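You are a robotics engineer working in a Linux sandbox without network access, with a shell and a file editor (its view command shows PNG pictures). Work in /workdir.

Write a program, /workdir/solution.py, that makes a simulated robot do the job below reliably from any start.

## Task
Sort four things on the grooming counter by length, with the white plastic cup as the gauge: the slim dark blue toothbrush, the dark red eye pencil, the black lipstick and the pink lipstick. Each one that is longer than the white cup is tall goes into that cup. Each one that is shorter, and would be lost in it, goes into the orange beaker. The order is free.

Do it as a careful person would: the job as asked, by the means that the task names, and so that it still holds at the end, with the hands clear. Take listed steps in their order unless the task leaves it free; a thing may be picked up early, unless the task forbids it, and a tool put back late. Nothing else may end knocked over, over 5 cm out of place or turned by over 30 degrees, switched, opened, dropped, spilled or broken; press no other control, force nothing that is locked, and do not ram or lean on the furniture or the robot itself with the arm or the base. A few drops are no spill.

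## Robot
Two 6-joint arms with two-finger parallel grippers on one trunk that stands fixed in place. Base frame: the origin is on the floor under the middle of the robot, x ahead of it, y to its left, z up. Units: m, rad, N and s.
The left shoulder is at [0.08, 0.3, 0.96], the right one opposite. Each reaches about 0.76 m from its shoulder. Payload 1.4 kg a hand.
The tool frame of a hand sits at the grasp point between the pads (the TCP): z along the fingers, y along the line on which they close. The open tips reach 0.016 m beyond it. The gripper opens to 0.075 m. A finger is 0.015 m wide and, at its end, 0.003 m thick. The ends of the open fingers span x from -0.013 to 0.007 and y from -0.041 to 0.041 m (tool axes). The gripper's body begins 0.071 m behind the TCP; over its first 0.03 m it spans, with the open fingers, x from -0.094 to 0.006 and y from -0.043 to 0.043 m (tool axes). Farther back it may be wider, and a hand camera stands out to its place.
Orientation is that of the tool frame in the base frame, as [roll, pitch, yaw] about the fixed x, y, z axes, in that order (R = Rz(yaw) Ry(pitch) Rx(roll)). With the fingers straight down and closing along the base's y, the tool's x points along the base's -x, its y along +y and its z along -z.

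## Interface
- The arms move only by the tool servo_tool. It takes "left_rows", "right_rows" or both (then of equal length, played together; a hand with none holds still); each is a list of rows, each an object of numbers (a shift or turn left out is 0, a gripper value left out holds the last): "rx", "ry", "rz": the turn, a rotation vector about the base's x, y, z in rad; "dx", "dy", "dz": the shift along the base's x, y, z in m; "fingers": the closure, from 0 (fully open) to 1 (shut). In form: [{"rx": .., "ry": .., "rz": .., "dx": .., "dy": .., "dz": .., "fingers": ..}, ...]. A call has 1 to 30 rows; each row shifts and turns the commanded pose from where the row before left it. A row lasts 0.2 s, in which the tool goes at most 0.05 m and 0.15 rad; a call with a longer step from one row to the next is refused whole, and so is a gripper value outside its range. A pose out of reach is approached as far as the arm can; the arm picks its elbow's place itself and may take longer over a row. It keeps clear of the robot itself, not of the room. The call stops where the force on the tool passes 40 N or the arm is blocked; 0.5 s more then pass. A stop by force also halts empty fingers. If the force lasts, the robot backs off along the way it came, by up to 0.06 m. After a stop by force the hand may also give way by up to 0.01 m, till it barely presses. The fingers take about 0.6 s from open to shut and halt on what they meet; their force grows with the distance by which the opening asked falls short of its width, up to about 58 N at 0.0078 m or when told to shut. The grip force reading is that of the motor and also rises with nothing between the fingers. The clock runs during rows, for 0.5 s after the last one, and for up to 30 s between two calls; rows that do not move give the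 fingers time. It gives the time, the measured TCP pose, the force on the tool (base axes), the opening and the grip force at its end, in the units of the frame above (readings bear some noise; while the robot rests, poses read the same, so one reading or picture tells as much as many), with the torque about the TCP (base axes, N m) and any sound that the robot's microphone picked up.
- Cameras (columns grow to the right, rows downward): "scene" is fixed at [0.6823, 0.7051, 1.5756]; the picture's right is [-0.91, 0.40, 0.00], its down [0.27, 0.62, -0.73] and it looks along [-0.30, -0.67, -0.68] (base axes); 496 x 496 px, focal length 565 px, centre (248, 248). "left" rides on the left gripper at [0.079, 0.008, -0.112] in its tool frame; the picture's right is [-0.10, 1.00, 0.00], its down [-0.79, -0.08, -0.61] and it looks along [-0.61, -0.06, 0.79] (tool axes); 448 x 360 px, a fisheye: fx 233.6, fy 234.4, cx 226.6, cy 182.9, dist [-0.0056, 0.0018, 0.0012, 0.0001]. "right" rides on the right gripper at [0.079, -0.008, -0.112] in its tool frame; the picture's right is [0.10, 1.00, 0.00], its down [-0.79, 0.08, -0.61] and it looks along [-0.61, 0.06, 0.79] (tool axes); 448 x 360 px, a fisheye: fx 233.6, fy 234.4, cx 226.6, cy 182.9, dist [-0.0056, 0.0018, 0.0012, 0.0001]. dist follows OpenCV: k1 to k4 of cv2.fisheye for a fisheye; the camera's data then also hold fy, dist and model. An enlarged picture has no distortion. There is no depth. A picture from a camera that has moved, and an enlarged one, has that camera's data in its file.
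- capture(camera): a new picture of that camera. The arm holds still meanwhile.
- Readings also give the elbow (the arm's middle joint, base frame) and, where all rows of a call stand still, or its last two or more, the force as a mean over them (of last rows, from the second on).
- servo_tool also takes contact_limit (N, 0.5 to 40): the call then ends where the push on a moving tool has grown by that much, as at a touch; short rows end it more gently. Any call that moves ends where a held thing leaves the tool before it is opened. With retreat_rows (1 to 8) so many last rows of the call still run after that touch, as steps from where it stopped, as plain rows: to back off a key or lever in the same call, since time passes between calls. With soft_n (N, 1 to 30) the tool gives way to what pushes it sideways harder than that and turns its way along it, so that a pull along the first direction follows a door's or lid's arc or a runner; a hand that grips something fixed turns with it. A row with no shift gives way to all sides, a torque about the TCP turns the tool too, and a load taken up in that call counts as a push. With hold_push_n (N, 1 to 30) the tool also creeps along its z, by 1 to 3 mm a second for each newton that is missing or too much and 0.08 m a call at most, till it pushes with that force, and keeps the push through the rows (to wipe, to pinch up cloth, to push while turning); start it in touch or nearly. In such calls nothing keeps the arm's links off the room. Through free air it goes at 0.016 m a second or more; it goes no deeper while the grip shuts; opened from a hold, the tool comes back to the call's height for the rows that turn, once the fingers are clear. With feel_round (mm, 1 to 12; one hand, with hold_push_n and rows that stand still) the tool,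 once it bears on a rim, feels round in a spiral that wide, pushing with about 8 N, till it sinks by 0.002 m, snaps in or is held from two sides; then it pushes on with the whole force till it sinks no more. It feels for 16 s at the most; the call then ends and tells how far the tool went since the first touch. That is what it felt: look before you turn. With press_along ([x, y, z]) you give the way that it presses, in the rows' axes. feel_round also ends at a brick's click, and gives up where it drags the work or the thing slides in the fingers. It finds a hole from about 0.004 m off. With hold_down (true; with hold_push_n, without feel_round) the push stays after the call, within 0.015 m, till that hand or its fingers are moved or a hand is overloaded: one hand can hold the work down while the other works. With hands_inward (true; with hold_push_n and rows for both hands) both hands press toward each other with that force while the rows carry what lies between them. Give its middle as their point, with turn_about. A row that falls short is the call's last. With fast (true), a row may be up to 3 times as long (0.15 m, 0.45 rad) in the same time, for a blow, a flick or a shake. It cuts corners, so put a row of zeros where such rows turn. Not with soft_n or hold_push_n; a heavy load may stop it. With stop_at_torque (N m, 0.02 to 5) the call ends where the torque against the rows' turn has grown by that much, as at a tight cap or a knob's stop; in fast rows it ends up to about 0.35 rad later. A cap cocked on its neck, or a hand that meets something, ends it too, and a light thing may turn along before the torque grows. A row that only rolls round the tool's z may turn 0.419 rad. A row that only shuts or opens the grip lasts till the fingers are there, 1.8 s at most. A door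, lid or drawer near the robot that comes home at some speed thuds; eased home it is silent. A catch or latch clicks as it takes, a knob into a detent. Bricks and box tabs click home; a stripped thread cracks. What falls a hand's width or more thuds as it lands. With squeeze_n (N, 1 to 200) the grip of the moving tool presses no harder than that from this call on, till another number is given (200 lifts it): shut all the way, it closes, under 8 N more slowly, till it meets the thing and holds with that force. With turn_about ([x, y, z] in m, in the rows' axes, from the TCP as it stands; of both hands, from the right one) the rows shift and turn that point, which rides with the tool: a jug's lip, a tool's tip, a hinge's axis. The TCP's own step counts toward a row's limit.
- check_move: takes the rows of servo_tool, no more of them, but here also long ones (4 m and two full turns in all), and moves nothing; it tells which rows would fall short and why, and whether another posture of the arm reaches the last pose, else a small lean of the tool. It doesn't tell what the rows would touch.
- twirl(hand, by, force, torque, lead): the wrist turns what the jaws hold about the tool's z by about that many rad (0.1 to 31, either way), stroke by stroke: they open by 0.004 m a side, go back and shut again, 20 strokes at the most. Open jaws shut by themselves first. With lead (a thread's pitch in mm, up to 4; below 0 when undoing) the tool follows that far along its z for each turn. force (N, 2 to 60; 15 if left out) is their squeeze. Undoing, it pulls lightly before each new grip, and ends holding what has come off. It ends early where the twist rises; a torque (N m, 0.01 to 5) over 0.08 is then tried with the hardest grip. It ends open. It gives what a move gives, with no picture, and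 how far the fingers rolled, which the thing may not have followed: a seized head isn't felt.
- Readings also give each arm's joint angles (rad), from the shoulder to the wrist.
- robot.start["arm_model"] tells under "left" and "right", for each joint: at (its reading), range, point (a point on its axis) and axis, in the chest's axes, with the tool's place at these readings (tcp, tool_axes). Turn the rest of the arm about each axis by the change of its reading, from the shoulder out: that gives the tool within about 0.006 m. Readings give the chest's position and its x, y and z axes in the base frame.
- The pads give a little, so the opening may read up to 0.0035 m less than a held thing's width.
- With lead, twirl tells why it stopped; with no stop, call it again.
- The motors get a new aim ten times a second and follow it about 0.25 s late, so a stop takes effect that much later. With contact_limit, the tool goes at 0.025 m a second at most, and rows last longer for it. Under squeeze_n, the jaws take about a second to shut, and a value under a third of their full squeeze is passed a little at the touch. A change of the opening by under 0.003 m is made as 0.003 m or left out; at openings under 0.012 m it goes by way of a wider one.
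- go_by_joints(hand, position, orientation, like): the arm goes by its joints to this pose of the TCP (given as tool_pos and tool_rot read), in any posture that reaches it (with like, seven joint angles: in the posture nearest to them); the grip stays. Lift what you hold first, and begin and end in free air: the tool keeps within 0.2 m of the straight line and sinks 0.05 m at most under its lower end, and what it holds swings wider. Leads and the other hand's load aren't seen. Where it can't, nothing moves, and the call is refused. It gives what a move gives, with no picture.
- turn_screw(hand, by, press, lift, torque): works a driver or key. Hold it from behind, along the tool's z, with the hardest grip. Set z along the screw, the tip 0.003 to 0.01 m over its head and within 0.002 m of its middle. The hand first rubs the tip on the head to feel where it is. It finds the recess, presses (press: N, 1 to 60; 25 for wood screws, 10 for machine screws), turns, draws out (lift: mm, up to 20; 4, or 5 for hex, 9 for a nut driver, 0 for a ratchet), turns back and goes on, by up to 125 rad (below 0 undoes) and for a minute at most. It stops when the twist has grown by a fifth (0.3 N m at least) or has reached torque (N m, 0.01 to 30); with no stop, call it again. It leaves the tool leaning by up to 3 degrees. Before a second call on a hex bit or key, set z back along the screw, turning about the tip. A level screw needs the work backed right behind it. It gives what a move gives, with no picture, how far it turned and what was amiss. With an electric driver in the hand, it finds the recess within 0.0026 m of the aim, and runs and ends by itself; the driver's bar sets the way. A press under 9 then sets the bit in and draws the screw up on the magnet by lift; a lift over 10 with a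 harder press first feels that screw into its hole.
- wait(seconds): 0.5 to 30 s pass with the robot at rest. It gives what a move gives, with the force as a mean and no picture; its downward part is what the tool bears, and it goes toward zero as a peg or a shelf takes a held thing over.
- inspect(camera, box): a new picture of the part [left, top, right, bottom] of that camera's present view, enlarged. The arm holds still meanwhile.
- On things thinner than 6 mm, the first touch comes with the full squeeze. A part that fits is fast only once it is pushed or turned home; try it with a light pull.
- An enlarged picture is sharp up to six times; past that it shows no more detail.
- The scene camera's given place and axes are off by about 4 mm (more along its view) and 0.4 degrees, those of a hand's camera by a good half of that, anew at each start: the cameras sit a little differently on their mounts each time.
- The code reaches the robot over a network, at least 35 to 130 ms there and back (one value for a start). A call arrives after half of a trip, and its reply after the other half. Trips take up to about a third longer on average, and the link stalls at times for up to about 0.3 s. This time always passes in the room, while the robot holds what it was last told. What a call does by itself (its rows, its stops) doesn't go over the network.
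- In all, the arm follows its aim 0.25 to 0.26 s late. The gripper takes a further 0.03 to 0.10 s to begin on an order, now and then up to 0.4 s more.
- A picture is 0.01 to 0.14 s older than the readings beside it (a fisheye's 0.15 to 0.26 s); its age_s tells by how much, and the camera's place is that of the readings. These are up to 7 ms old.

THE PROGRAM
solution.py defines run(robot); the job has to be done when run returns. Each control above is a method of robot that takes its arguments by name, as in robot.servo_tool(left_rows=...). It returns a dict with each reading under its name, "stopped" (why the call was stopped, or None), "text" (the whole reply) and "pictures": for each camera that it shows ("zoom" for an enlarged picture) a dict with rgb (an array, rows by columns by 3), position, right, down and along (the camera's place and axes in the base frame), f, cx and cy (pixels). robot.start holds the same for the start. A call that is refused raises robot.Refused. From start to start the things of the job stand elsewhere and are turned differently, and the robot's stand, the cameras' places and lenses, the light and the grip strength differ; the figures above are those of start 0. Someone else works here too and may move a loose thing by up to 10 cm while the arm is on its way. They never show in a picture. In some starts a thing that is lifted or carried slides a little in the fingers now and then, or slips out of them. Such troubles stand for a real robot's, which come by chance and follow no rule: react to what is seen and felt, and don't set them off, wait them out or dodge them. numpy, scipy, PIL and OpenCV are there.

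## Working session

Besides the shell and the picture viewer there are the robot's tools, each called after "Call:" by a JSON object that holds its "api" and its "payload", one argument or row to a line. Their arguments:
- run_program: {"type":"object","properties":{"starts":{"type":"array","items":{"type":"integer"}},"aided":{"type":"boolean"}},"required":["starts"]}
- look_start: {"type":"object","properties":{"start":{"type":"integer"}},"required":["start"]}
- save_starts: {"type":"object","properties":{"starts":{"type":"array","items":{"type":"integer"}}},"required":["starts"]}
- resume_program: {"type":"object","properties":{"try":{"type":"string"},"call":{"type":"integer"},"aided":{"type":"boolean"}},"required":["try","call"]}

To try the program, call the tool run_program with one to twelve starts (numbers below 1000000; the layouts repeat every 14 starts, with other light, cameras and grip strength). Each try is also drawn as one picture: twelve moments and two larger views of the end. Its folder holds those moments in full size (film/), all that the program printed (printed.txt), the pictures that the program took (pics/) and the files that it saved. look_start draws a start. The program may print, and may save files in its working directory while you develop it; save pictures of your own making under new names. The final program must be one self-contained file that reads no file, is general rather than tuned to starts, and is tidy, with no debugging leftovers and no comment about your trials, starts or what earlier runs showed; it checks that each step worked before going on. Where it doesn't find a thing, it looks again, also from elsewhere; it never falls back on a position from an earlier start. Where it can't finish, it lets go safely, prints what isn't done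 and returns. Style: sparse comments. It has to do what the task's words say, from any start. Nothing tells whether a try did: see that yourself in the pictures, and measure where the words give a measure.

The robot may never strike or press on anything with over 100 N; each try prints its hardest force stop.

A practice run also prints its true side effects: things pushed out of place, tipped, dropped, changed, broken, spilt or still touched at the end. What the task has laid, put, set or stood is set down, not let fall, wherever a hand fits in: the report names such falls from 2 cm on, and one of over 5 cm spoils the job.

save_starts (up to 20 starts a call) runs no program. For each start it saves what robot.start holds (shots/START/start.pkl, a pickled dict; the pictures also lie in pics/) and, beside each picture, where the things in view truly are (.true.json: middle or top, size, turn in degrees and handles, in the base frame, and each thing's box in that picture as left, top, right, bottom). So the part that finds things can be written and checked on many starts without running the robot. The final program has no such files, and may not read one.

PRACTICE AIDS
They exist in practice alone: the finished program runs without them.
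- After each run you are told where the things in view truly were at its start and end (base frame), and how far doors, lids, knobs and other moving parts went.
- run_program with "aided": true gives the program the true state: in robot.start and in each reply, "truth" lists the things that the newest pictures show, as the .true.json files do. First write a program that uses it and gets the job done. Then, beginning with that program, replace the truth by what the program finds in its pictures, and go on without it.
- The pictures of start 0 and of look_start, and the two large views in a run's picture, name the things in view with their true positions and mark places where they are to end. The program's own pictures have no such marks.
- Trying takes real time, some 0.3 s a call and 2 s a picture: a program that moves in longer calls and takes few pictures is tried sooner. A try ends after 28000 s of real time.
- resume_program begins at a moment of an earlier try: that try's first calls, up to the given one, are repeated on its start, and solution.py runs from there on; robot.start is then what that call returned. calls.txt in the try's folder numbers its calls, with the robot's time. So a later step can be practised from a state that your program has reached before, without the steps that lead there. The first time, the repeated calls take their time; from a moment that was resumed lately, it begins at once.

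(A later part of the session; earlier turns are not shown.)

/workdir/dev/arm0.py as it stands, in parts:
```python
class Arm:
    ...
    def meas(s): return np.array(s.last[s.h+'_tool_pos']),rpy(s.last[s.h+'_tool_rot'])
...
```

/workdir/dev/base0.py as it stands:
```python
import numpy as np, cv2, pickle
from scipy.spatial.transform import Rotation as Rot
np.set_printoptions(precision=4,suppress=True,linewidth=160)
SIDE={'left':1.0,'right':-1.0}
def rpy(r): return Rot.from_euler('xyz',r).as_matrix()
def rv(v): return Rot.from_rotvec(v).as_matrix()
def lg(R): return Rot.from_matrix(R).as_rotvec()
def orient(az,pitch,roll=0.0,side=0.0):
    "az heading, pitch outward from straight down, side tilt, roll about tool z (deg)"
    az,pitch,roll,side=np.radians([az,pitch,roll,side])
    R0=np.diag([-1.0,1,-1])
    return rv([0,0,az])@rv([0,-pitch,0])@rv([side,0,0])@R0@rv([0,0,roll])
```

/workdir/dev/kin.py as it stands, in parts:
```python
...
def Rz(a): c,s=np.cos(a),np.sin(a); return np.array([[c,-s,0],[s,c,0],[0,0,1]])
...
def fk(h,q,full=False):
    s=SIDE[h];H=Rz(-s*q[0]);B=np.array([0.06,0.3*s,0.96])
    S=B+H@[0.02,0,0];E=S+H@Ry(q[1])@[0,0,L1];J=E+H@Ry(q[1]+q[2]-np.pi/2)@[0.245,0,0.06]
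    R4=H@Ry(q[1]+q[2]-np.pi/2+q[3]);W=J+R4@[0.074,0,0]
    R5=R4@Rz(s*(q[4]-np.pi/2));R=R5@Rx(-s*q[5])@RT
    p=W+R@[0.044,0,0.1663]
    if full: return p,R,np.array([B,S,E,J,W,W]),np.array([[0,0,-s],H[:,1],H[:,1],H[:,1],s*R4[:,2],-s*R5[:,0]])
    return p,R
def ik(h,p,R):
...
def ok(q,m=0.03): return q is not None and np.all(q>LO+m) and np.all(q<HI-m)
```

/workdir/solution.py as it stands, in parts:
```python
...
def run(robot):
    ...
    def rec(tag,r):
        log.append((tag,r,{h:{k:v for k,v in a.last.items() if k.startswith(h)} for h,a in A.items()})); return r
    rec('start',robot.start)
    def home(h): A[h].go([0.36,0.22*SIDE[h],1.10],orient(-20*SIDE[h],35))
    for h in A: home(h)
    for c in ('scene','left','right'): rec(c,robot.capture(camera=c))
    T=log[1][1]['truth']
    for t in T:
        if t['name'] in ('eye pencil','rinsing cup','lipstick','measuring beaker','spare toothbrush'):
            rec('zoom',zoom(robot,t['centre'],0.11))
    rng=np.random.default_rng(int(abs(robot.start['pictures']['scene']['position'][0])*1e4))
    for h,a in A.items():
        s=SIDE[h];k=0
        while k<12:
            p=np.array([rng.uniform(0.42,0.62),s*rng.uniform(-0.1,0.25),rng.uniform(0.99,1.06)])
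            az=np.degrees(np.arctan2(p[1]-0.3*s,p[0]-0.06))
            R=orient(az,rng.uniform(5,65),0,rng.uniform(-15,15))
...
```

View /workdir/dev/v.png

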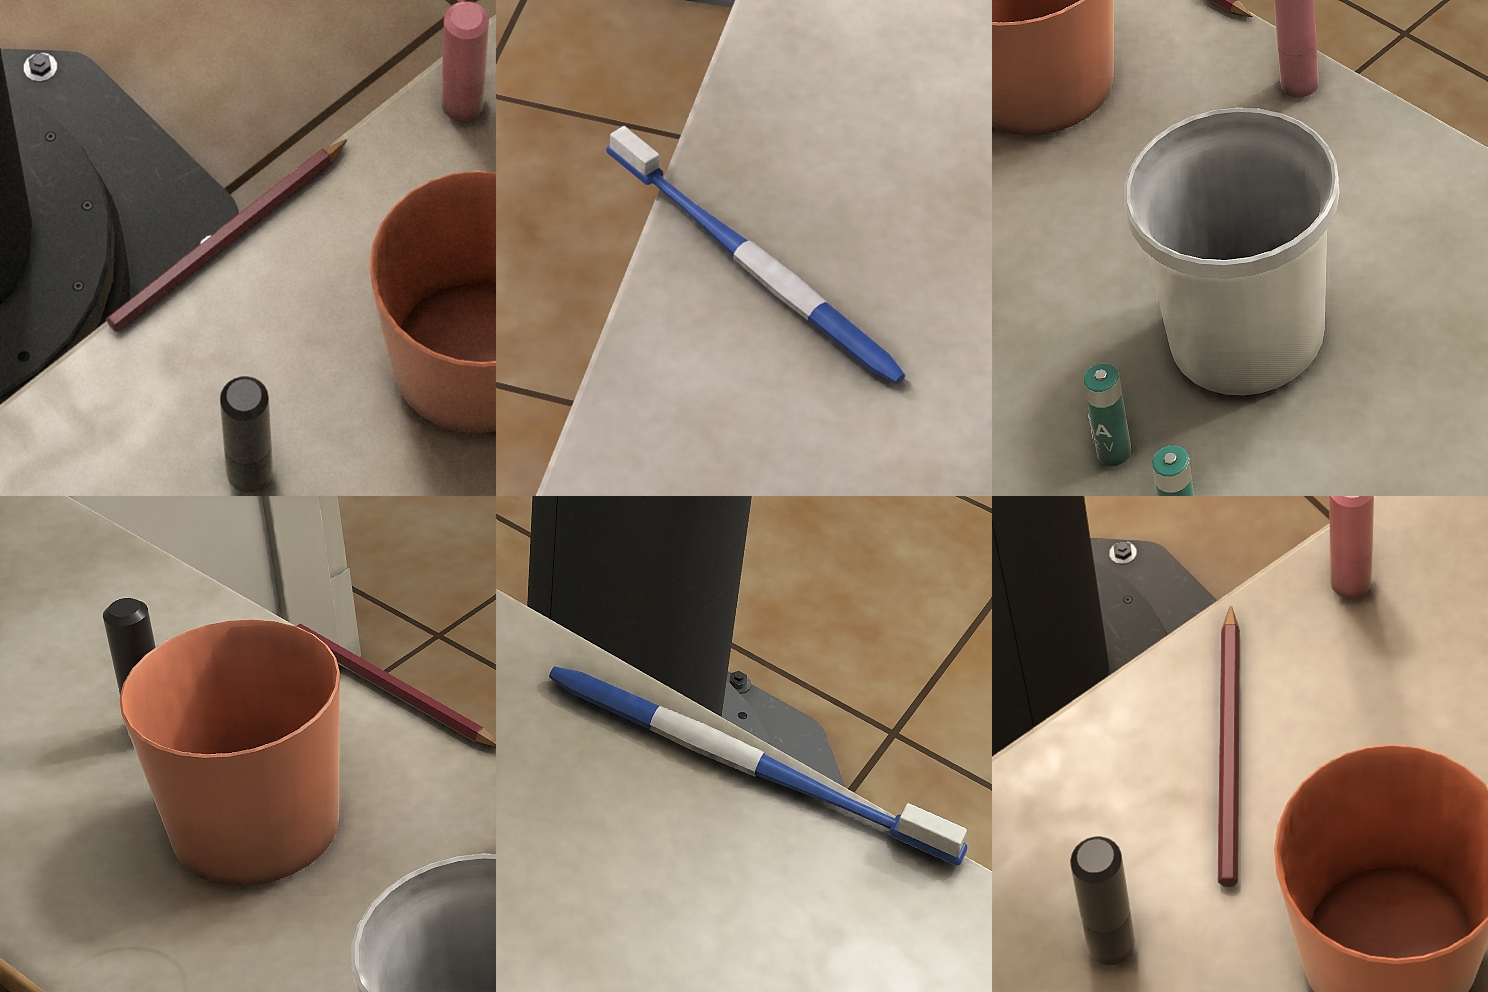

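```bash
cd /workdir; cat > dev/t.py <<'E'
import sys;sys.path.insert(0,'dev')
from kin import *;from base0 import *;from truth import *
import json
def px(c,P):
    d=np.array(P)-c['position'];return np.array([c['cx']+c['f']*d@c['right']/(d@c['along']),c['cy']+c['f']*d@c['down']/(d@c['along'])]).T
for s in range(20):
    c=pickle.load(open(f'shots/{s}/start.pkl','rb'))['pictures']['scene']
    L=np.log(cv2.GaussianBlur(c['rgb'].astype(np.float32),(0,0),0.6)+8)
    g=np.array([[x,y,0.85] for x in np.arange(.48,.72,.01) for y in np.arange(-.35,.4,.01)]);u=px(c,g).astype(int);u=u[((u>=0)&(u<496)).all(1)]
    F=np.dstack([L[...,0]-L[...,1],L[...,2]-L[...,1],L.mean(2)])
    ref=np.median(F[u[:,1],u[:,0]],0);F-=ref
    out=f'{s:2d} ref {np.round(ref,2)}'
    for t in sorted(json.load(open(f'shots/{s}/pics/000_scene.true.json'))['things'],key=lambda t:(t['name'],t['centre'][1])):
        if 'box' not in t: continue
        l,tp,r,b=t['box'];B=F[tp:b,l:r].reshape(-1,3)
        if t['name']=='lipstick cap':
            out+=' | lip '+str(np.round(np.median(F[(tp+b)//2-3:(tp+b)//2+4,(l+r)//2-1:(l+r)//2+2].reshape(-1,3),0),2))
        if t['name']=='measuring beaker': out+=' | bk '+str(np.round(np.median(B[B[:,0]>0.35],0),2))
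        if t['name']=='eye pencil': out+=' | pen '+str(np.round(np.median(B[np.argsort(-B[:,0]-B[:,1])[:40]],0),2))
        if t['name']=='spare toothbrush': out+=' | tb '+str(np.round(np.median(B[np.argsort(B[:,0]-B[:,1])[:80]],0),2))
    print(out)
E
python3 dev/t.py
```

```text
 0 ref [ 0.11 -0.18  4.97] | pen [ 0.73  0.19 -0.91] | lip [ 0.03  0.04 -1.3 ] | lip [ 0.4   0.12 -0.36] | bk [ 0.43 -0.17 -0.53] | tb [-0.38  0.63 -0.49]
 1 ref [ 0.08 -0.15  4.95] | pen [ 0.25  0.11 -0.56] | lip [-0.   -0.01 -1.15] | lip [ 0.42  0.08 -0.49] | bk [ 0.57 -0.23 -1.05] | tb [-0.25  0.51 -0.81]
 2 ref [ 0.07 -0.07  5.14] | pen [ 0.54  0.15 -0.98] | lip [-0.01  0.03 -1.08] | lip [ 0.44  0.1  -0.42] | bk [ 0.54 -0.21 -0.86] | tb [-0.23  0.49 -0.49]
 3 ref [ 0.08 -0.16  5.04] | pen [ 0.57  0.14 -0.87] | lip [-0.01 -0.02 -1.29] | lip [ 0.42  0.11 -0.38] | bk [ 0.47 -0.2  -0.71] | tb [-0.2   0.44 -0.45]
 4 ref [ 0.08 -0.17  5.  ] | pen [ 0.51  0.13 -1.  ] | lip [-0.01  0.01 -1.14] | lip [ 0.43  0.11 -0.48] | bk [ 0.55 -0.23 -0.86] | tb [-0.28  0.53 -0.66]
 5 ref [ 0.06 -0.15  4.95] | pen [ 0.53  0.17 -0.69] | lip [-0.02  0.02 -1.12] | lip [ 0.45  0.12 -0.48] | bk [ 0.52 -0.2  -0.72] | tb [-0.24  0.49 -0.5 ]
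 6 ref [ 0.13 -0.2   4.74] | pen [ 0.61  0.13 -0.86] | lip [ 0.02  0.01 -1.33] | lip [ 0.41  0.14 -0.35] | bk [ 0.46 -0.18 -0.71] | tb [-0.35  0.59 -0.55]
 7 ref [ 0.06 -0.13  5.04] | pen [ 0.72  0.11 -1.31] | lip [ 0.11 -0.02 -1.56] | lip [ 0.39  0.09 -0.54] | bk [ 0.43 -0.18 -0.67] | tb [-0.33  0.56 -0.8 ]
 8 ref [ 0.07 -0.14  4.76] | pen [ 0.52  0.13 -0.73] | lip [-0.    0.02 -1.22] | lip [ 0.41  0.15 -0.3 ] | bk [ 0.43 -0.17 -0.48] | tb [-0.38  0.62 -0.46]
 9 ref [ 0.1  -0.2   4.96] | pen [ 0.67  0.1  -1.13] | lip [ 0.06 -0.05 -1.52] | lip [ 0.41  0.1  -0.45] | bk [ 0.51 -0.21 -0.79] | tb [-0.33  0.57 -0.63]
10 ref [ 0.09 -0.2   5.04] | pen [ 0.73  0.13 -1.11] | lip [ 0.03 -0.01 -1.37] | lip [ 0.42  0.08 -0.57] | bk [ 0.52 -0.23 -0.88] | tb [-0.32  0.54 -0.73]
11 ref [ 0.13 -0.2   5.06] | pen [ 0.22  0.12 -0.22] | lip [ 0.02 -0.   -1.15] | lip [ 0.44  0.08 -0.5 ] | bk [ 0.56 -0.24 -1.05] | tb [-0.25  0.51 -0.54]
12 ref [ 0.11 -0.18  4.9 ] | pen [ 0.61  0.14 -0.87] | lip [ 0.08  0.01 -1.41] | lip [ 0.41  0.12 -0.34] | bk [ 0.43 -0.18 -0.58] | tb [-0.39  0.62 -0.56]
13 ref [ 0.08 -0.17  4.81] | pen [ 0.63  0.15 -0.8 ] | lip [ 0.02  0.02 -1.29] | lip [ 0.41  0.15 -0.32] | bk [ 0.44 -0.17 -0.48] | tb [-0.38  0.62 -0.64]
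14 ref [ 0.11 -0.19  4.93] | pen [ 0.55  0.1  -0.91] | lip [ 0.02 -0.01 -1.31] | lip [ 0.41  0.14 -0.47] | bk [ 0.45 -0.17 -0.66] | tb [-0.33  0.6  -0.49]
15 ref [ 0.13 -0.18  5.01] | pen [ 0.61  0.08 -1.22] | lip [ 0.   -0.02 -1.18] | lip [ 0.43  0.09 -0.44] | bk [ 0.53 -0.21 -0.78] | tb [-0.29  0.53 -0.7 ]
16 ref [ 0.24 -0.2   5.09] | pen [ 0.7   0.16 -0.83] | lip [ 0.03 -0.   -1.31] | lip [ 0.41  0.09 -0.5 ] | bk [ 0.46 -0.19 -0.68] | tb [-0.39  0.61 -0.6 ]
17 ref [ 0.12 -0.22  4.93] | pen [ 0.54  0.08 -0.77] | lip [-0.02 -0.01 -1.25] | lip [ 0.38  0.14 -0.24] | bk [ 0.47 -0.18 -0.46] | tb [-0.4   0.61 -0.75]
18 ref [ 0.13 -0.2   5.03] | pen [ 0.4   0.09 -0.89] | lip [-0.01 -0.01 -1.13] | lip [ 0.44  0.09 -0.53] | bk [ 0.56 -0.25 -1.04] | tb [-0.27  0.52 -0.61]
19 ref [ 0.11 -0.14  5.  ] | pen [ 0.66  0.17 -0.89] | lip [ 0.03 -0.01 -1.36] | lip [ 0.45  0.08 -0.68] | bk [ 0.49 -0.19 -0.86] | tb [-0.36  0.59 -0.67]
```

```bash
cd /workdir; cat > dev/vis0.py <<'E'
import numpy as np,cv2,pickle
from kin import *
from base0 import *
TOP=0.85
def ramp(x,a,b): return np.clip((x-a)/(b-a),0,1)
class View:
    def __init__(s,pic,ref=None):
        s.pic=pic;s.C=np.array(pic['position'],float)
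        u,_,vt=np.linalg.svd(np.c_[pic['right'],pic['down'],pic['along']]);s.R=u@vt
        s.f=np.array([pic['f'],pic.get('fy',pic['f'])]);s.c=np.array([pic['cx'],pic['cy']])-0.5
        s.dist=pic.get('dist') if pic.get('model')=='fisheye' else None
        L=np.log(cv2.GaussianBlur(pic['rgb'].astype(np.float32),(0,0),0.7)+8)
        s.F=np.dstack([L[...,0]-L[...,1],L[...,2]-L[...,1],L.mean(2)]);s.h,s.w=L.shape[:2]
        if ref is None:
            g=np.array([[x,y,TOP] for x in np.arange(.48,.72,.006) for y in np.arange(-.45,.5,.006)]);u=s.px(g);u=u[s.inside(u)].astype(int)
            v=s.F[u[:,1],u[:,0]];v=v[v[:,2]>np.percentile(v[:,2],90)-0.6];ref=np.median(v,0)
        s.ref=ref;s.F-=ref
        u,v,l=cv2.split(s.F)
        s.cls={'rose':ramp(u,0.12,0.3)*ramp(v+0.15*u,0.0,0.08),'orange':ramp(u,0.2,0.36)*ramp(-v-0.1*u,0,0.06)*ramp(v+0.68*u,0,0.06),
               'blue':ramp(v-u,0.25,0.6)*ramp(v,0.15,0.3),'black':ramp(-l,0.6,1.0)*ramp(-np.hypot(u,v),-0.3,-0.2)}
    def px(s,P):
        d=(P-s.C)@s.R
        if s.dist is None: return d[...,:2]/np.maximum(d[...,2:],1e-3)*s.f+s.c
        r=np.hypot(d[...,0],d[...,1])+1e-12;t=np.arctan2(r,d[...,2]);k=s.dist;t2=t*t
        return d[...,:2]*(t*(1+t2*(k[0]+t2*(k[1]+t2*(k[2]+t2*k[3]))))/r)[...,None]*s.f+s.c
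    def inside(s,u,m=2):
        o=(u[...,0]>m)&(u[...,0]<s.w-1-m)&(u[...,1]>m)&(u[...,1]<s.h-1-m)
        if s.dist is not None: o&=np.linalg.norm(u-s.c,axis=-1)<245
        return o
def sample(img,u): return cv2.remap(img,u[...,0].astype(np.float32),u[...,1].astype(np.float32),cv2.INTER_LINEAR,borderMode=cv2.BORDER_REPLICATE)
SH={'pink':[('rose',[(0,.0098),(.069,.0102),(.072,.0075)])],'black':[('black',[(0,.0098),(.069,.0102),(.072,.0075)])],
 'beaker':[('orange',[(0,.031),(.004,.0345),(.08,.0445)])],'pencil':[('rose',[(0,.0037),(.115,.0037)])],
 'brush':[('blue',[(0,.003),(.012,.0052),(.047,.0052)]),('blue',[(.096,.0046),(.154,.0024)])],
 'cup':[(None,[(0,.028),(.006,.0325),(.086,.0385)]),(None,[(.087,.043),(.096,.0435)])]}
ANG=np.linspace(0,2*np.pi,48,endpoint=False)
def outline(v,b,a,rings,n):
    e=np.cross(a,[0.3,0.5,0.81]);e/=np.linalg.norm(e);ring=np.outer(np.cos(ANG),e)+np.outer(np.sin(ANG),np.cross(a,e))
    P=np.vstack([b+a*s+r*ring for s,r in rings]);z=P.mean(0)-v.C;z/=np.linalg.norm(z)
    x=np.cross(z,[0.3,0.5,0.81]);x/=np.linalg.norm(x);d=(P-v.C)@np.c_[x,np.cross(z,x),z]
    q=(d[:,:2]/np.maximum(d[:,2:],1e-3)).astype(np.float32);i=cv2.convexHull(q,returnPoints=False)[:,0];i=np.r_[i,i[0]]
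    c=np.r_[0,np.cumsum(np.linalg.norm(np.diff(q[i],axis=0),axis=1))];t=(np.arange(n)+.5)/n*c[-1]
    at=lambda t:np.stack([np.interp(t,c,P[i,k],period=c[-1]) for k in range(3)],1)
    Q=at(t);T=v.px(at(t+c[-1]/n*.3))-v.px(at(t-c[-1]/n*.3));N=np.c_[T[:,1],-T[:,0]];N/=np.linalg.norm(N,axis=1)[:,None]+1e-9
    return Q,v.px(Q),N
def things(T):
    o={}
    lips=sorted([t for t in T if t['name']=='lipstick cap'],key=lambda t:t['centre'][0])
    for t in T:
        c=np.array(t['centre']);up=np.array([0,0,1.])
        if t['name']=='rinsing cup': o['cup']=(np.r_[c[:2],TOP],up)
        if t['name']=='measuring beaker': o['beaker']=(np.r_[c[:2],TOP],up)
        if t['name']=='eye pencil': a=Rz(np.radians(t['yaw']))@[1,0,0];o['pencil']=(np.r_[c[:2],TOP+.0035]-a*.0625,a)
        if t['name']=='spare toothbrush': a=Rz(np.radians(t['yaw']))@[0,1,0];o['brush']=(np.r_[c[:2],TOP+.005]-a*.093,a)
    if len(lips)==2:
        o['pink']=(np.r_[lips[0]['centre'][:2],TOP],up);o['black']=(np.r_[lips[1]['centre'][:2],TOP],up)
    return o
def fitcam(v,O,pivot,sig=(0.02,0.1),coarse=30,use=None):
    C0,R0=v.C.copy(),v.R.copy()
    if coarse:
        acc=0
        for k,(b,a) in O.items():
            for c,rings in SH[k]:
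                if c in(None,'black'): continue
                Q,u,N=outline(v,b,a,rings,40);m=v.inside(u)
                if m.sum()<10: continue
                T=np.zeros((v.h,v.w),np.float32);cv2.fillPoly(T,[u.astype(np.int32)],1);T-=cv2.GaussianBlur(T,(0,0),5)
                acc=acc+cv2.matchTemplate(np.pad(v.cls[c],coarse),T,cv2.TM_CCORR)/(T*T).sum()**0.75
        j,i=np.unravel_index(np.argmax(acc),acc.shape)
        w=v.R@np.array([(j-coarse)/v.f[1],-(i-coarse)/v.f[0],0]);v.R=rv(w)@v.R
    for sg in [8,8,6,6,4,4,3,2,2,1.5,1.5,1.2,1.2]:
        H=np.zeros((6,6));g=np.zeros(6);res=[];info={}
        for k,(b,a) in O.items():
            if use and k not in use: continue
            for c,rings in SH[k]:
                if c is None and sg>3: continue
                Q,u,N=outline(v,b,a,rings,60)
                t=np.arange(-int(3*sg)-4,int(3*sg)+4.1,0.5);U=u[:,None]+N[:,None]*t[None,:,None]
                pr=sample(v.F,U)*np.float32([1.5,1.5,1]);e=np.linalg.norm(pr[:,4:]-pr[:,:-4],axis=2)
                if c:
                    cl=sample(v.cls[c],U);e=e[:,2:-2]*np.clip(cl[:,:-8]-0.8*cl[:,8:],0,1)
                else: e=e[:,2:-2]*0.5
                t=t[4:-4];w=e**3*np.exp(-.5*(t/sg)**2);W=w.sum(1)+1e-12;mu=(w*t).sum(1)/W;var=(w*(t-mu[:,None])**2).sum(1)/W
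                m=v.inside(u)*(W/(W+0.01))/(0.5+var)
                if v.dist is not None and c=='black': m=m*(u[:,1]<140)
                G=np.stack([((v.px(Q+1e-4*e_)-u)*N).sum(1)/1e-4 for e_ in np.eye(3)],1)
                J=-np.c_[G,np.cross(Q-pivot,G)];m=m/(1+(mu/sg)**2)*0.3
                H+=J.T@(J*m[:,None]);g+=J.T@(m*mu);res.append((m,mu));info[k]=info.get(k,0)+m.sum()
        dR=v.R@R0.T;x=np.r_[v.C-(pivot+dR@(C0-pivot)),lg(dR)]
        P=np.diag(np.repeat(sig,3)**-2.)
        d=np.linalg.solve(H+P,g-P@x);v.C=pivot+rv(d[3:])@(v.C-pivot)+d[:3];v.R=rv(d[3:])@v.R
    dR=v.R@R0.T;x=np.r_[v.C-(pivot+dR@(C0-pivot)),lg(dR)]
    m,mu=np.concatenate([r[0] for r in res]),np.concatenate([r[1] for r in res])
    return x,np.linalg.inv(H+P),np.sqrt((m*mu*mu).sum()/m.sum()),info
def draw(v,O,z=2):
    im=cv2.resize(v.pic['rgb'][:,:,::-1],None,fx=z,fy=z,interpolation=cv2.INTER_CUBIC)
    for k,(b,a) in O.items():
        for c,rings in SH[k]:
            for p in outline(v,b,a,rings,50)[1]:
                if abs(p).max()<2000: cv2.circle(im,tuple(int(round(x)) for x in (p+.5)*z-.5),1,(0,255,0),-1)
    return im
E
cat > dev/t.py <<'E'
import sys;sys.path.insert(0,'dev')
from vis0 import *
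ims=[];D=[]
for s in (0,1,2,7,8,9,11,12):
    L=pickle.load(open(f'runs/004_start{s}/log.pkl','rb'));O={}
    for i,(t,r,a) in enumerate(L):
        O.update(things(r['truth']))
        if t in('left','right'):
            v=View(r['pictures'][t]);p=np.array(a[t][t+'_tool_pos']);R=rpy(a[t][t+'_tool_rot'])
            x,S,rms,info=fitcam(v,O,p);q=np.array(a[t][t+'_joint angles'])[[0,1,3,4,5,6]]
            D.append((s,t,q,p,R,x,S,rms,info))
            if s in(1,): 
                print(s,t,np.round(q,1),'t',np.round(x[:3]*1e3,1),'r',np.round(np.degrees(x[3:]),1),'rt',np.round(np.degrees(R.T@x[3:]),1),'sd',np.round(np.sqrt(np.diag(S))[:3].max()*1e3,1),round(rms,2))
                if len(ims)<6 and i%3==0: ims.append(draw(v,O,1.2))
pickle.dump(D,open('dev/errs.pkl','wb'))
cv2.imwrite('dev/v.png',np.vstack([np.hstack(ims[k:k+3]) for k in (0,3)]))
E
python3 dev/t.py
```

```text
1 left [ 0.2 -0.1  1.6  1.1  1.5 -0.1] t [  3.6  -1.3 -10.8] r [ 0.8  2.5 -0.5] rt [0.4 2.6 0.4] sd 2.5 0.39
1 right [ 0.2 -0.2  1.6  1.1  1.5 -0.1] t [-3.8 -1.4 -5.6] r [ 0.7  2.7 -1.3] rt [-0.5  2.4  1.9] sd 2.2 0.48
1 left [0.5 0.3 1.3 1.2 1.9 0.1] t [  3.2   6.6 -12.8] r [ 0.3  2.2 -0.8] rt [0.8 1.9 1. ] sd 1.7 0.46
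1 left [ 0.9  0.4  1.4  0.4  1.9 -1.4] t [ 10.1   0.7 -19.1] r [ 3.9  2.6 -0.3] rt [4.1 1.  2. ] sd 1.2 0.35
1 left [ 0.4  0.   2.   0.2  1.2 -0.1] t [  3.7  -3.2 -11. ] r [ 1.4  2.6 -0.6] rt [ 0.5  3.  -0.4] sd 0.9 0.5
1 left [ 0.4 -0.2  2.2  0.1  1.5 -0.5] t [  5.7  -1.6 -14.1] r [ 1.4  2.6 -0.4] rt [1.6 2.6 0.2] sd 1.1 0.47
1 left [ 0.2 -0.2  2.1  0.3  1.7  0. ] t [  7.8  -3.5 -12. ] r [ 1.3  2.6 -1. ] rt [0.5 2.7 1.5] sd 1.1 0.43
1 left [0.5 0.5 1.1 0.7 1.4 0.2] t [  7.8   0.6 -10.7] r [ 1.9  3.3 -0.2] rt [-0.6  3.7 -0.5] sd 0.7 0.55
1 left [0.4 0.6 1.  1.3 1.6 0. ] t [ 2.1  1.9 -9.7] r [ 0.3  2.7 -0.9] rt [1.  2.6 0.7] sd 1.0 0.5
1 left [0.8 0.8 0.7 1.2 1.8 0.4] t [  8.1   3.1 -11.3] r [ 3.   3.1 -0. ] rt [-1.6  3.9  0.9] sd 0.9 0.43
1 left [0.2 0.1 1.6 0.7 1.6 0. ] t [  6.4  -2.9 -11.3] r [ 1.1  2.8 -1. ] rt [0.3 2.9 1.2] sd 1.1 0.44
1 left [0.3 0.5 1.1 0.7 1.3 0.3] t [ 10.1   1.  -12.9] r [ 0.7  2.4 -1.2] rt [0.1 2.7 0.1] sd 1.1 0.65
1 left [0.7 0.5 1.4 0.5 1.7 0. ] t [  7.6   1.9 -13.6] r [ 2.5  3.1 -0.4] rt [0.2 3.9 0.9] sd 0.6 0.48
1 left [0.5 0.5 1.1 1.1 1.8 0.8] t [  6.8   3.1 -10.4] r [ 1.6  3.  -0.9] rt [-2.1  2.5  1.3] sd 0.7 0.5
1 right [0.8 0.4 1.5 0.3 1.8 0. ] t [  1.9  -8.7 -13.5] r [-1.5  3.5  0.3] rt [-1.   3.7  0.1] sd 0.6 0.57
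1 right [0.4 0.3 1.5 0.7 1.7 1.5] t [ 2.4 -1.6 -8.9] r [ 0.8  3.6 -0.6] rt [3.1 1.7 1.3] sd 3.1 0.48
1 right [ 0.3  0.3  1.3  1.1  1.5 -0. ] t [-3.8 -0.7 -5.1] r [ 0.4  2.9 -1.2] rt [-0.4  2.5  1.9] sd 1.3 0.49
1 right [ 0.9  0.3  1.5  0.5  1.9 -0.4] t [  4.6  -6.8 -14.2] r [-1.4  3.2 -0.1] rt [-2.2  2.8  0.1] sd 1.2 0.49
1 right [0.7 0.4 1.2 1.  1.8 0.1] t [-1.3 -6.6 -7.8] r [-0.9  3.1 -0.7] rt [-0.6  3.2  0.5] sd 0.7 0.54
1 right [ 0.5  0.   2.1  0.1  1.5 -0.5] t [ -0.7  -3.9 -12.8] r [-0.5  3.2 -0.6] rt [-1.5  2.5  1.4] sd 0.8 0.48
1 right [ 0.2 -0.1  2.   0.4  1.4 -0.1] t [-2.7 -0.6 -9. ] r [ 1.   3.  -0.5] rt [-0.7  2.4  2. ] sd 1.1 0.44
1 right [0.3 0.6 0.9 1.3 1.7 0.4] t [-2.1 -2.6 -3.6] r [ 0.4  2.7 -1.7] rt [0.6 2.6 1.8] sd 1.2 0.57
1 right [ 0.4  0.3  1.4  0.6  1.3 -0.1] t [-2.2 -4.7 -8.6] r [-0.   3.5 -1.1] rt [-0.3  2.6  2.6] sd 1.0 0.58
1 right [0.5 0.2 1.5 0.8 1.7 0.9] t [-0.  -4.  -9.5] r [ 0.4  2.8 -1.2] rt [1.8 2.1 1.5] sd 0.9 0.5
1 right [ 0.1  0.7  0.8  1.3  1.4 -0.1] t [-4.3 -0.9 -1.6] r [ 0.7  2.6 -1.7] rt [-0.6  1.9  2.4] sd 1.2 0.48
1 right [0.4 0.3 1.2 1.2 1.7 0.5] t [-1.8 -2.2 -5.5] r [ 0.2  2.9 -1.5] rt [0.8 2.7 1.5] sd 1.2 0.49
```

View /workdir/dev/v.png

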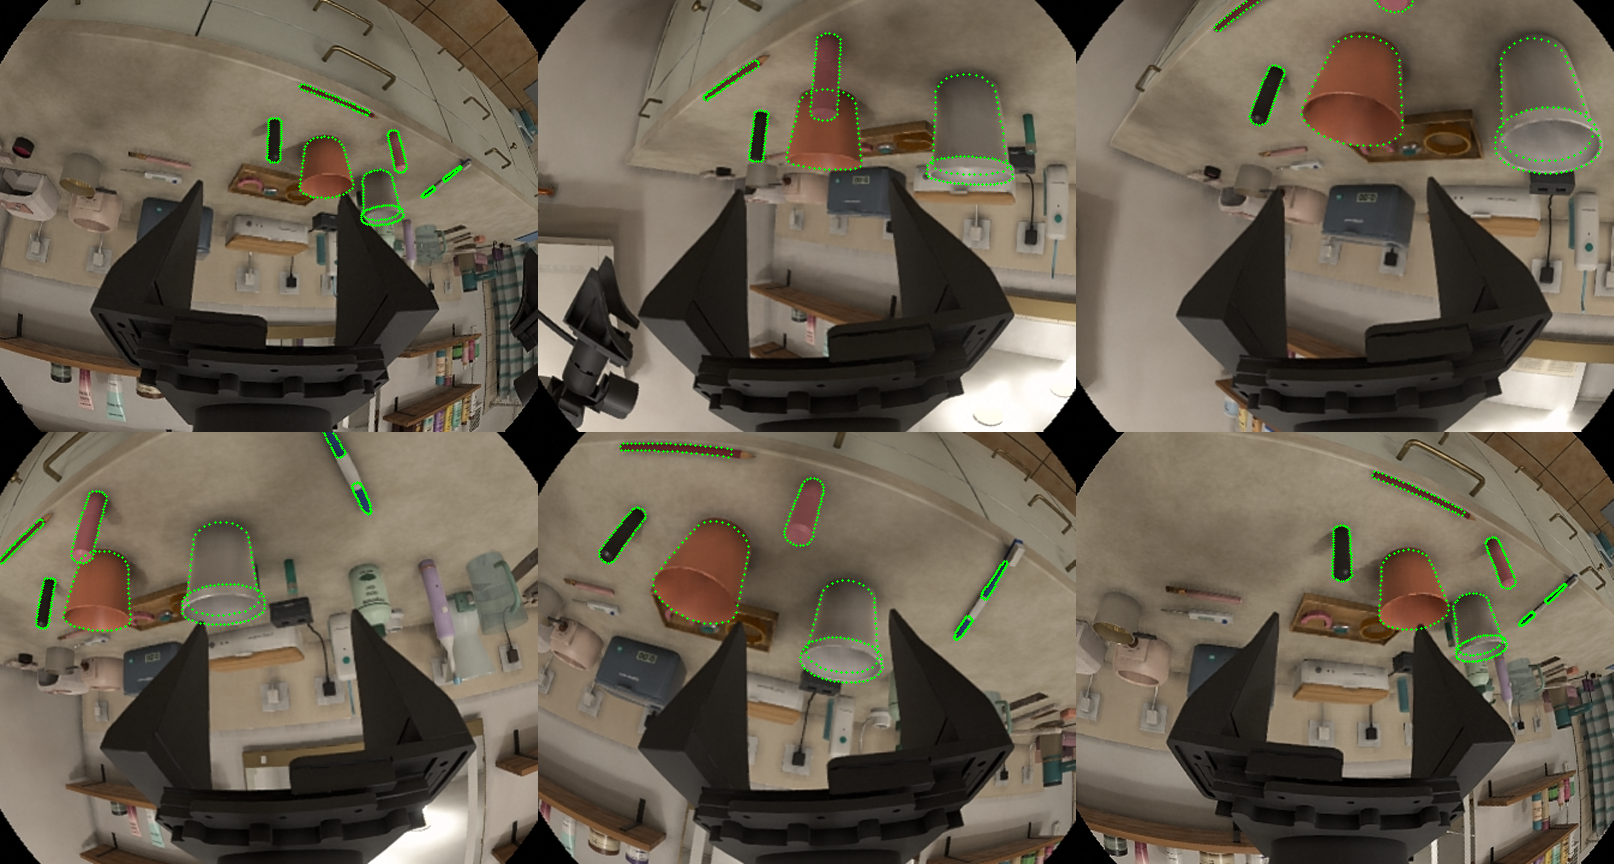

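```bash
cd /workdir; cat > dev/t2.py <<'E'
import sys;sys.path.insert(0,'dev')
from vis0 import *
D=pickle.load(open('dev/errs.pkl','rb'))
def basis(h,q,p,R):
    _,_,P,A=fk(h,q,True)
    J=np.vstack([np.cross(A,p-P).T,A.T])
    com=[(1,(P[1]+P[2])/2,1.3),(2,(P[2]+P[3])/2,1.0),(3,(P[3]+P[4])/2,0.45),(4,P[4],0.4),(5,p+R@[-.04,0,-.1],0.7)]
    tau=np.array([sum(np.cross(c-P[j],[0,0,-9.81*m])@A[j] for k,c,m in com if k>=j) for j in range(6)])
    Z=np.zeros((3,3));cam=R@[0.079,0,-0.112]
    M=np.block([[R,np.cross(R.T,-cam).T],[Z,R]])
    Bs=np.block([[np.eye(3),np.cross(np.eye(3),p-P[0]).T],[Z,np.eye(3)]])
    return J,tau,M,Bs
np.set_printoptions(precision=2,suppress=True,linewidth=200)
for mode in ('off','off+flex','off+flex+base','off+flex+gain'):
  allr=[];print(mode)
  for s in (0,1,2,7,8,9,11,12):
    for h in SIDE:
        rows=[]
        for (s_,t,q,p,R,x,S,rms,info) in D:
            if (s_,t)!=(s,h) or rms>0.8 or np.sqrt(np.diag(S))[:3].max()>0.004: continue
            J,tau,M,Bs=basis(h,q,p,R)
            B=[J,M];pri=[.04]*6+[.004]*3+[.005]*3
            if 'flex' in mode: B.append((J*tau)[:,1:5]);pri+=[.01,.01,.03,.03]
            if 'base' in mode: B.append(Bs);pri+=[.005]*3+[.01]*3
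            if 'gain' in mode: B.append(J*(q-[.4,.3,1.4,.7,1.57,0]));pri+=[.02]*6
            rows.append((np.hstack(B),x,S+J@J.T*np.radians(.15)**2))
        w=np.ones(len(rows))
        for it in range(5):
            H=np.diag(np.array(pri)**-2.);g=0
            for (B,x,S),k in zip(rows,w): W=np.linalg.inv(S)*k;H=H+B.T@W@B;g=g+B.T@W@x
            th=np.linalg.solve(H,g);r=np.array([x-B@th for B,x,S in rows]);chi=np.array([e@np.linalg.solve(S,e) for e,(B,x,S) in zip(r,rows)]);w=1/(1+chi/20)
        allr.append(r)
        if mode=='off+flex': print(s,h[0],len(rows),'off',np.degrees(th[:6]),'mt',th[6:9]*1e3,'flex',np.degrees(th[12:16]),'chi',round(np.median(chi),1))
  r=np.vstack(allr);print('  rms',np.median(abs(r),0)*1.48*[1e3,1e3,1e3,57.3,57.3,57.3])
print(tau)
E
python3 dev/t2.py
```

```text
off
  rms [1.47 2.11 1.82 0.33 0.43 0.33]
off+flex
0 l 13 off [ 0.14  0.11 -0.73  0.64  1.16 -2.07] mt [-0.75 -1.21  4.31] flex [-0.    0.06  0.7   1.15] chi 4.7
0 r 13 off [ 0.69  2.72 -2.55  2.81  2.14 -2.55] mt [0.43 1.22 0.2 ] flex [-0.05 -0.08  0.83 -0.19] chi 10.5
1 l 13 off [-1.1   2.87 -2.77  3.05 -0.92 -1.44] mt [-3.82 -5.05  7.21] flex [-0.09  0.09  0.31 -0.5 ] chi 8.2
1 r 13 off [-0.98  1.25 -2.61  1.62 -1.14  0.89] mt [0.83 1.63 2.22] flex [-0.02  0.24  1.15  0.66] chi 4.4
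2 l 13 off [-0.02  1.62 -1.28  1.32  0.81 -1.3 ] mt [-0.67  1.81  1.68] flex [-0.04 -0.02  0.8   1.26] chi 6.0
2 r 13 off [-0.92  2.56 -3.03  3.01 -0.9  -2.18] mt [-1.59  1.11 -1.54] flex [-0.06  0.14  0.6   1.53] chi 6.6
7 l 13 off [-0.44 -0.33  0.3   0.28  0.13  4.82] mt [-2.93 -0.53  3.73] flex [0.   0.09 0.33 1.02] chi 5.4
7 r 13 off [ 0.08  0.58 -2.41  2.14  2.46  2.8 ] mt [-5.22  4.83  3.21] flex [ 0.    0.31  0.1  -0.09] chi 3.6
8 l 13 off [-0.99  0.67 -0.92  1.51 -1.56  0.02] mt [-0.12  1.06 -0.27] flex [-0.02  0.11  0.05  0.54] chi 4.6
8 r 13 off [ 0.69 -0.31 -1.09  0.67  2.59  3.03] mt [-0.23  6.    0.98] flex [ 0.03  0.18  0.06 -0.18] chi 3.5
9 l 13 off [-0.19 -0.59  1.16 -1.11 -0.13  1.21] mt [-1.05  1.13  2.03] flex [ 0.02 -0.05  0.44  1.6 ] chi 2.1
9 r 13 off [ 0.37 -1.02 -0.52 -0.95  0.01 -2.28] mt [-0.35  2.05 -2.76] flex [0.08 0.17 0.23 0.1 ] chi 5.1
11 l 13 off [ 0.07 -0.35 -0.18  0.84  0.59 -2.37] mt [-1.19  0.18  8.28] flex [ 0.05 -0.02  1.28 -0.55] chi 6.7
11 r 13 off [ 0.69 -2.37  1.17 -2.37  0.23 -1.3 ] mt [ 7.26 -1.45 -5.17] flex [0.12 0.05 0.53 1.64] chi 3.6
12 l 13 off [-0.34  0.17 -0.55  0.44 -0.21 -3.03] mt [ 0.48 -1.89  0.04] flex [ 0.    0.1   0.38 -1.06] chi 6.8
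12 r 13 off [-0.45 -0.01 -1.44  1.25  0.58  6.59] mt [0.11 2.73 1.92] flex [0.02 0.23 0.23 0.97] chi 3.5
  rms [1.5  2.05 1.44 0.29 0.4  0.32]
off+flex+base
  rms [1.12 1.42 0.98 0.19 0.35 0.29]
off+flex+gain
  rms [1.27 1.67 1.37 0.28 0.44 0.28]
[0.   7.75 5.59 0.67 0.08 0.01]
```

```bash
cd /workdir
cat > dev/t.py <<'E'
import sys;sys.path.insert(0,'dev')
from vis0 import *
L=pickle.load(open('runs/003_start3/log.pkl','rb'))
F=[r['pictures']['left']['rgb'][:,:,::-1] for t,r in L if t=='fing']
g=lambda i:(255*(i/255.)**0.6).astype(np.uint8)
a=cv2.resize(g(F[0])[130:360,60:410],None,fx=4,fy=4,interpolation=cv2.INTER_CUBIC)
b=np.hstack([cv2.resize(g(F[k])[130:360,60:410],None,fx=2,fy=2,interpolation=cv2.INTER_CUBIC) for k in (4,7)])
cv2.imwrite('dev/v.png',np.vstack([a,b]))
E
python3 dev/t.py
```

```text
(no output)
```

View /workdir/dev/v.png

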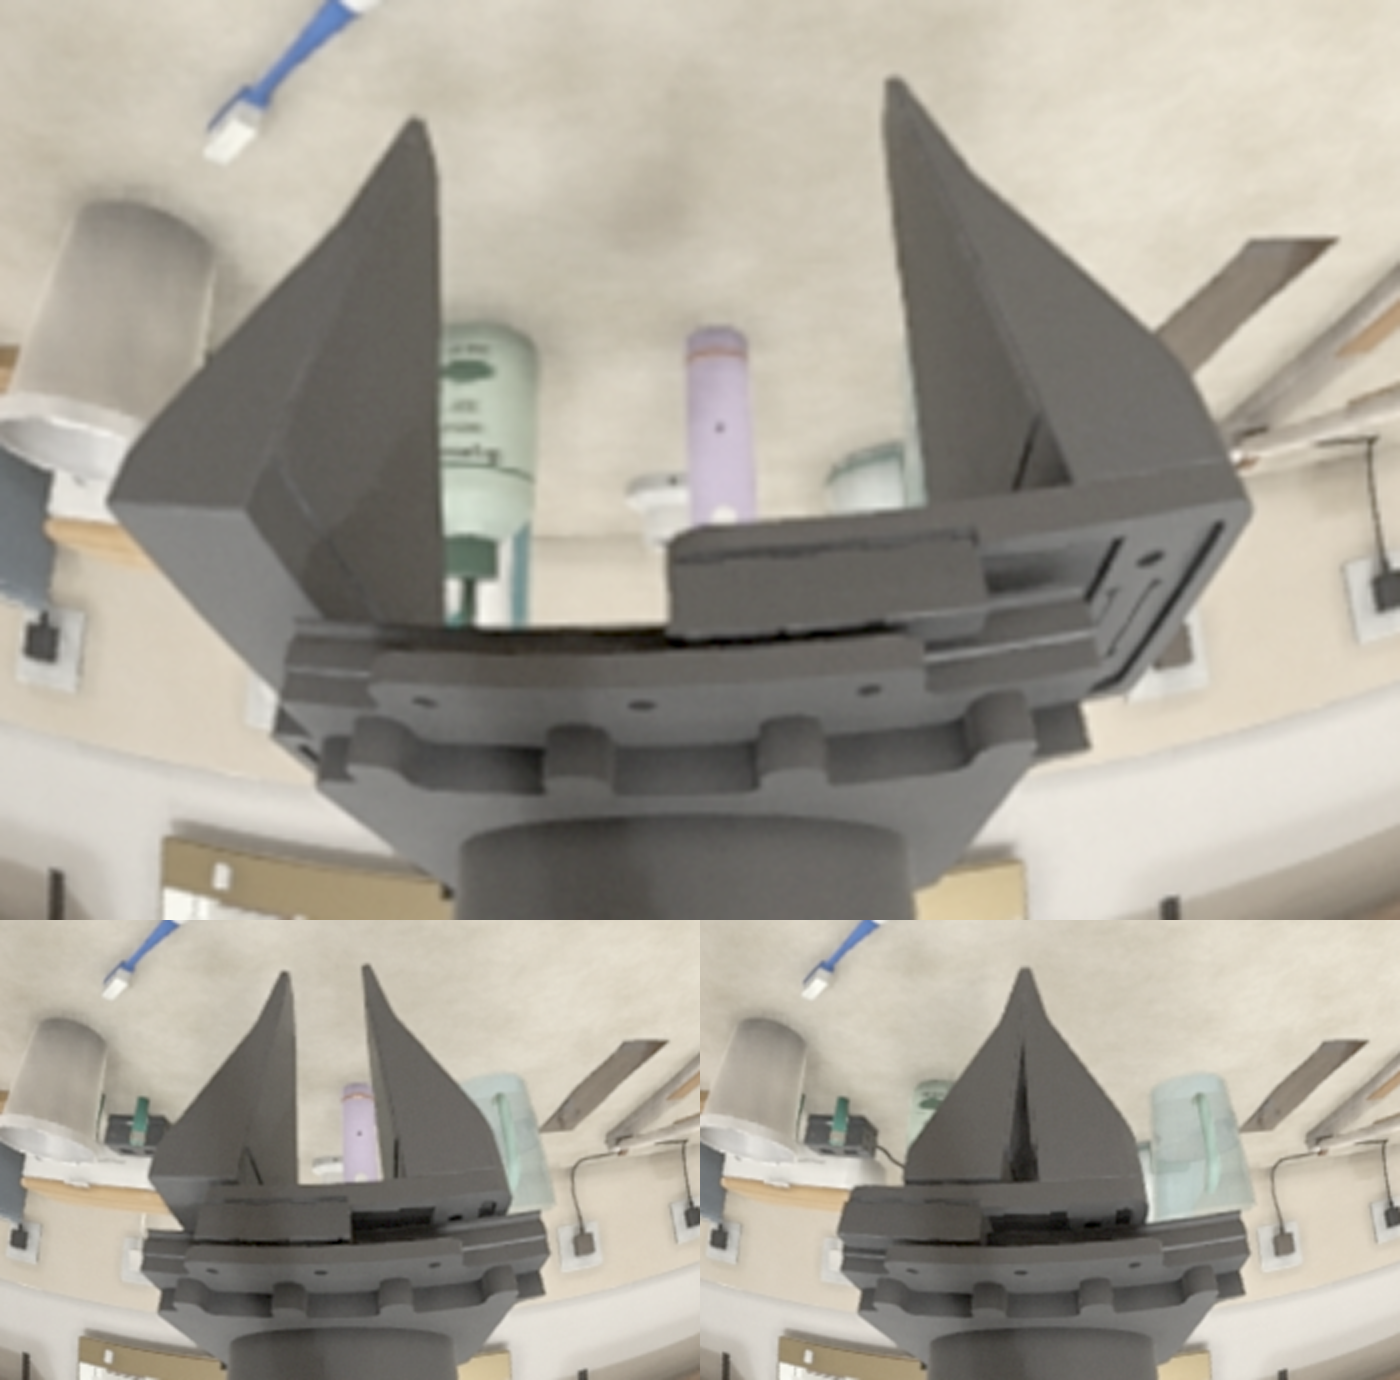

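```bash
cd /workdir; cat dev/base0.py dev/kin.py dev/arm0.py > solution.py; sed -i "s/^        print(s.h,'go'.*$//" solution.py; cat >> solution.py <<'E'
def run(robot):
    log=[]
    A={h:Arm(robot,h) for h in SIDE}
    def home(h): A[h].go([0.36,0.22*SIDE[h],1.10],orient(-20*SIDE[h],35))
    for h in A: home(h)
    rng=np.random.default_rng(1)
    for h,a in A.items():
        s=SIDE[h];k=0
        def go(q,tag,**kw):
            a.go(*fk(h,q),**kw);log.append((h,tag,q.copy(),ik(h,*a.meas()),a.last['clock'],a.last[h+'_joint angles']))
        while k<5:
            p=np.array([rng.uniform(0.45,0.66),s*rng.uniform(-0.05,0.2),rng.uniform(1.02,1.06)])
            az=np.degrees(np.arctan2(p[1]-0.3*s,p[0]-0.06))
            R=orient(az,rng.uniform(15,65),0,rng.uniform(-15,15))@Rz(rng.uniform(-1,1))
            q=ik(h,p,R)
            if not ok(q,0.2): continue
            k+=1;go(q,'big')
            go(q,'still')
            for sc,st in ((0.04,0.03),(0.04,0.004),(0.015,0.03),(0.015,0.03),(0.006,0.03),(0.006,0.03),(0.006,0.03),(0.006,0.03)):
                q=q+rng.normal(0,sc,6);go(q,'s%g_%g'%(sc,st),step=st)
            go(q,'still')
        home(h)
    pickle.dump(log,open('log.pkl','wb'))
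E
```

```text
(no output)
```

Call:
{"api": "run_program", "payload": {
  "starts": [4,5]
}}

```text
start 4: the program ran to its end; ended at 130 s after 114 calls; force stops 0; side effects: none; picture: runs/005_start4/film.png
truly, at the start (base frame, m): eye pencil middle [0.522, -0.165, 0.854], turned -175.0 degrees; rinsing cup middle [0.688, 0.055, 0.898], turned -91.0 degrees; lipstick middle [0.658, -0.24, 0.882], turned 90.0 degrees; measuring beaker middle [0.691, -0.113, 0.89], turned 157.0 degrees; lipstick middle [0.588, -0.05, 0.882], turned 90.0 degrees; spare toothbrush middle [0.517, 0.172, 0.858], turned 96.0 degrees; lipstick cap middle [0.658, -0.24, 0.901], turned 90.0 degrees; lipstick cap middle [0.588, -0.05, 0.901], turned 90.0 degrees; gel brush middle [0.735, -0.411, 0.856], turned -92.0 degrees; electric toothbrush power button middle [0.763, 0.31, 0.94], slid to -0.0 (shut 0.0, open 0.002); make-up drawer middle [0.681, 0.467, 0.707], slid to 0.0 (shut 0.0, open 0.4); electric toothbrush middle [0.78, 0.31, 0.95], turned -90.0 degrees; dental drawer middle [0.681, -0.108, 0.707], slid to 0.0 (shut 0.0, open 0.4); brush soap bottle middle [0.78, 0.2, 0.906], turned -90.0 degrees; brush soap bottle pump middle [0.774, 0.2, 0.99], slid to -0.0 (shut 0.0, open 0.014); toothbrush head middle [0.772, 0.31, 1.047], turned to -0.0 degrees (shut 0.0, open 360.0)
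truly, at the end (base frame, m): eye pencil middle [0.522, -0.165, 0.854], turned -175.0 degrees; rinsing cup middle [0.688, 0.055, 0.898], turned -91.0 degrees; lipstick middle [0.658, -0.24, 0.882], turned 90.0 degrees; measuring beaker middle [0.691, -0.113, 0.89], turned 157.0 degrees; lipstick middle [0.588, -0.05, 0.882], turned 90.0 degrees; spare toothbrush middle [0.517, 0.172, 0.858], turned 96.0 degrees; lipstick cap middle [0.588, -0.05, 0.901], turned 90.0 degrees; lipstick cap middle [0.658, -0.24, 0.901], turned 90.0 degrees; brush soap bottle pump middle [0.774, 0.2, 0.99], slid to -0.0 (shut 0.0, open 0.014)
truly, parts that move: electric toothbrush power button slides from 0 (shut) to 2 (open) mm: -0 at the start, -0 to -0 on the way, -0 at the end; make-up drawer slides from 0 (shut) to 400 (open) mm: 0 at the start, 0 to 0 on the way, 0 at the end; dental drawer slides from 0 (shut) to 400 (open) mm: 0 at the start, 0 to 0 on the way, 0 at the end; brush soap bottle pump slides from 0 (shut) to 14 (open) mm: -0 at the start, -0 to -0 on the way, -0 at the end; toothbrush head turns from 0 (shut) to 360 (open) degrees: -0 at the start, -0 to -0 on the way, -0 at the end

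start 5: the program ran to its end; ended at 130 s after 114 calls; force stops 0; side effects: none; picture: runs/005_start5/film.png
truly, at the start (base frame, m): eye pencil middle [0.529, -0.184, 0.854], turned 73.0 degrees; rinsing cup middle [0.683, 0.078, 0.898], turned -1.0 degrees; lipstick middle [0.61, -0.204, 0.882], turned 90.0 degrees; measuring beaker middle [0.614, -0.027, 0.89], turned -3.0 degrees; lipstick middle [0.54, -0.014, 0.882], turned 90.0 degrees; spare toothbrush middle [0.551, 0.253, 0.858], turned 63.0 degrees; lipstick cap middle [0.61, -0.204, 0.901], turned 90.0 degrees; lipstick cap middle [0.54, -0.014, 0.901], turned 90.0 degrees; gel brush middle [0.735, -0.411, 0.856], turned -92.0 degrees; electric toothbrush power button middle [0.763, 0.31, 0.94], slid to -0.0 (shut 0.0, open 0.002); make-up drawer middle [0.681, 0.467, 0.707], slid to 0.0 (shut 0.0, open 0.4); dental drawer middle [0.681, -0.108, 0.707], slid to 0.0 (shut 0.0, open 0.4); electric toothbrush middle [0.78, 0.31, 0.95], turned -90.0 degrees; brush soap bottle middle [0.78, 0.2, 0.906], turned -90.0 degrees; brush soap bottle pump middle [0.774, 0.2, 0.99], slid to -0.0 (shut 0.0, open 0.014); rechargeable battery middle [0.76, 0.126, 0.875], turned 90.0 degrees
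truly, at the end (base frame, m): eye pencil middle [0.529, -0.184, 0.854], turned 73.0 degrees; rinsing cup middle [0.683, 0.078, 0.898], turned -1.0 degrees; lipstick middle [0.61, -0.204, 0.882], turned 90.0 degrees; measuring beaker middle [0.614, -0.027, 0.89], turned -3.0 degrees; lipstick middle [0.54, -0.014, 0.882], turned 90.0 degrees; spare toothbrush middle [0.551, 0.253, 0.858], turned 63.0 degrees; lipstick cap middle [0.61, -0.204, 0.901], turned 90.0 degrees; lipstick cap middle [0.54, -0.014, 0.901], turned 90.0 degrees; toothbrush head middle [0.772, 0.31, 1.047], turned to -0.0 degrees (shut 0.0, open 360.0); brush soap bottle pump middle [0.774, 0.2, 0.99], slid to -0.0 (shut 0.0, open 0.014)
truly, parts that move: electric toothbrush power button slides from 0 (shut) to 2 (open) mm: -0 at the start, -0 to -0 on the way, -0 at the end; make-up drawer slides from 0 (shut) to 400 (open) mm: 0 at the start, 0 to 0 on the way, 0 at the end; dental drawer slides from 0 (shut) to 400 (open) mm: 0 at the start, 0 to 0 on the way, 0 at the end; brush soap bottle pump slides from 0 (shut) to 14 (open) mm: -0 at the start, -0 to -0 on the way, -0 at the end; toothbrush head turns from 0 (shut) to 360 (open) degrees: -0 at the start, -0 to -0 on the way, -0 at the end
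```

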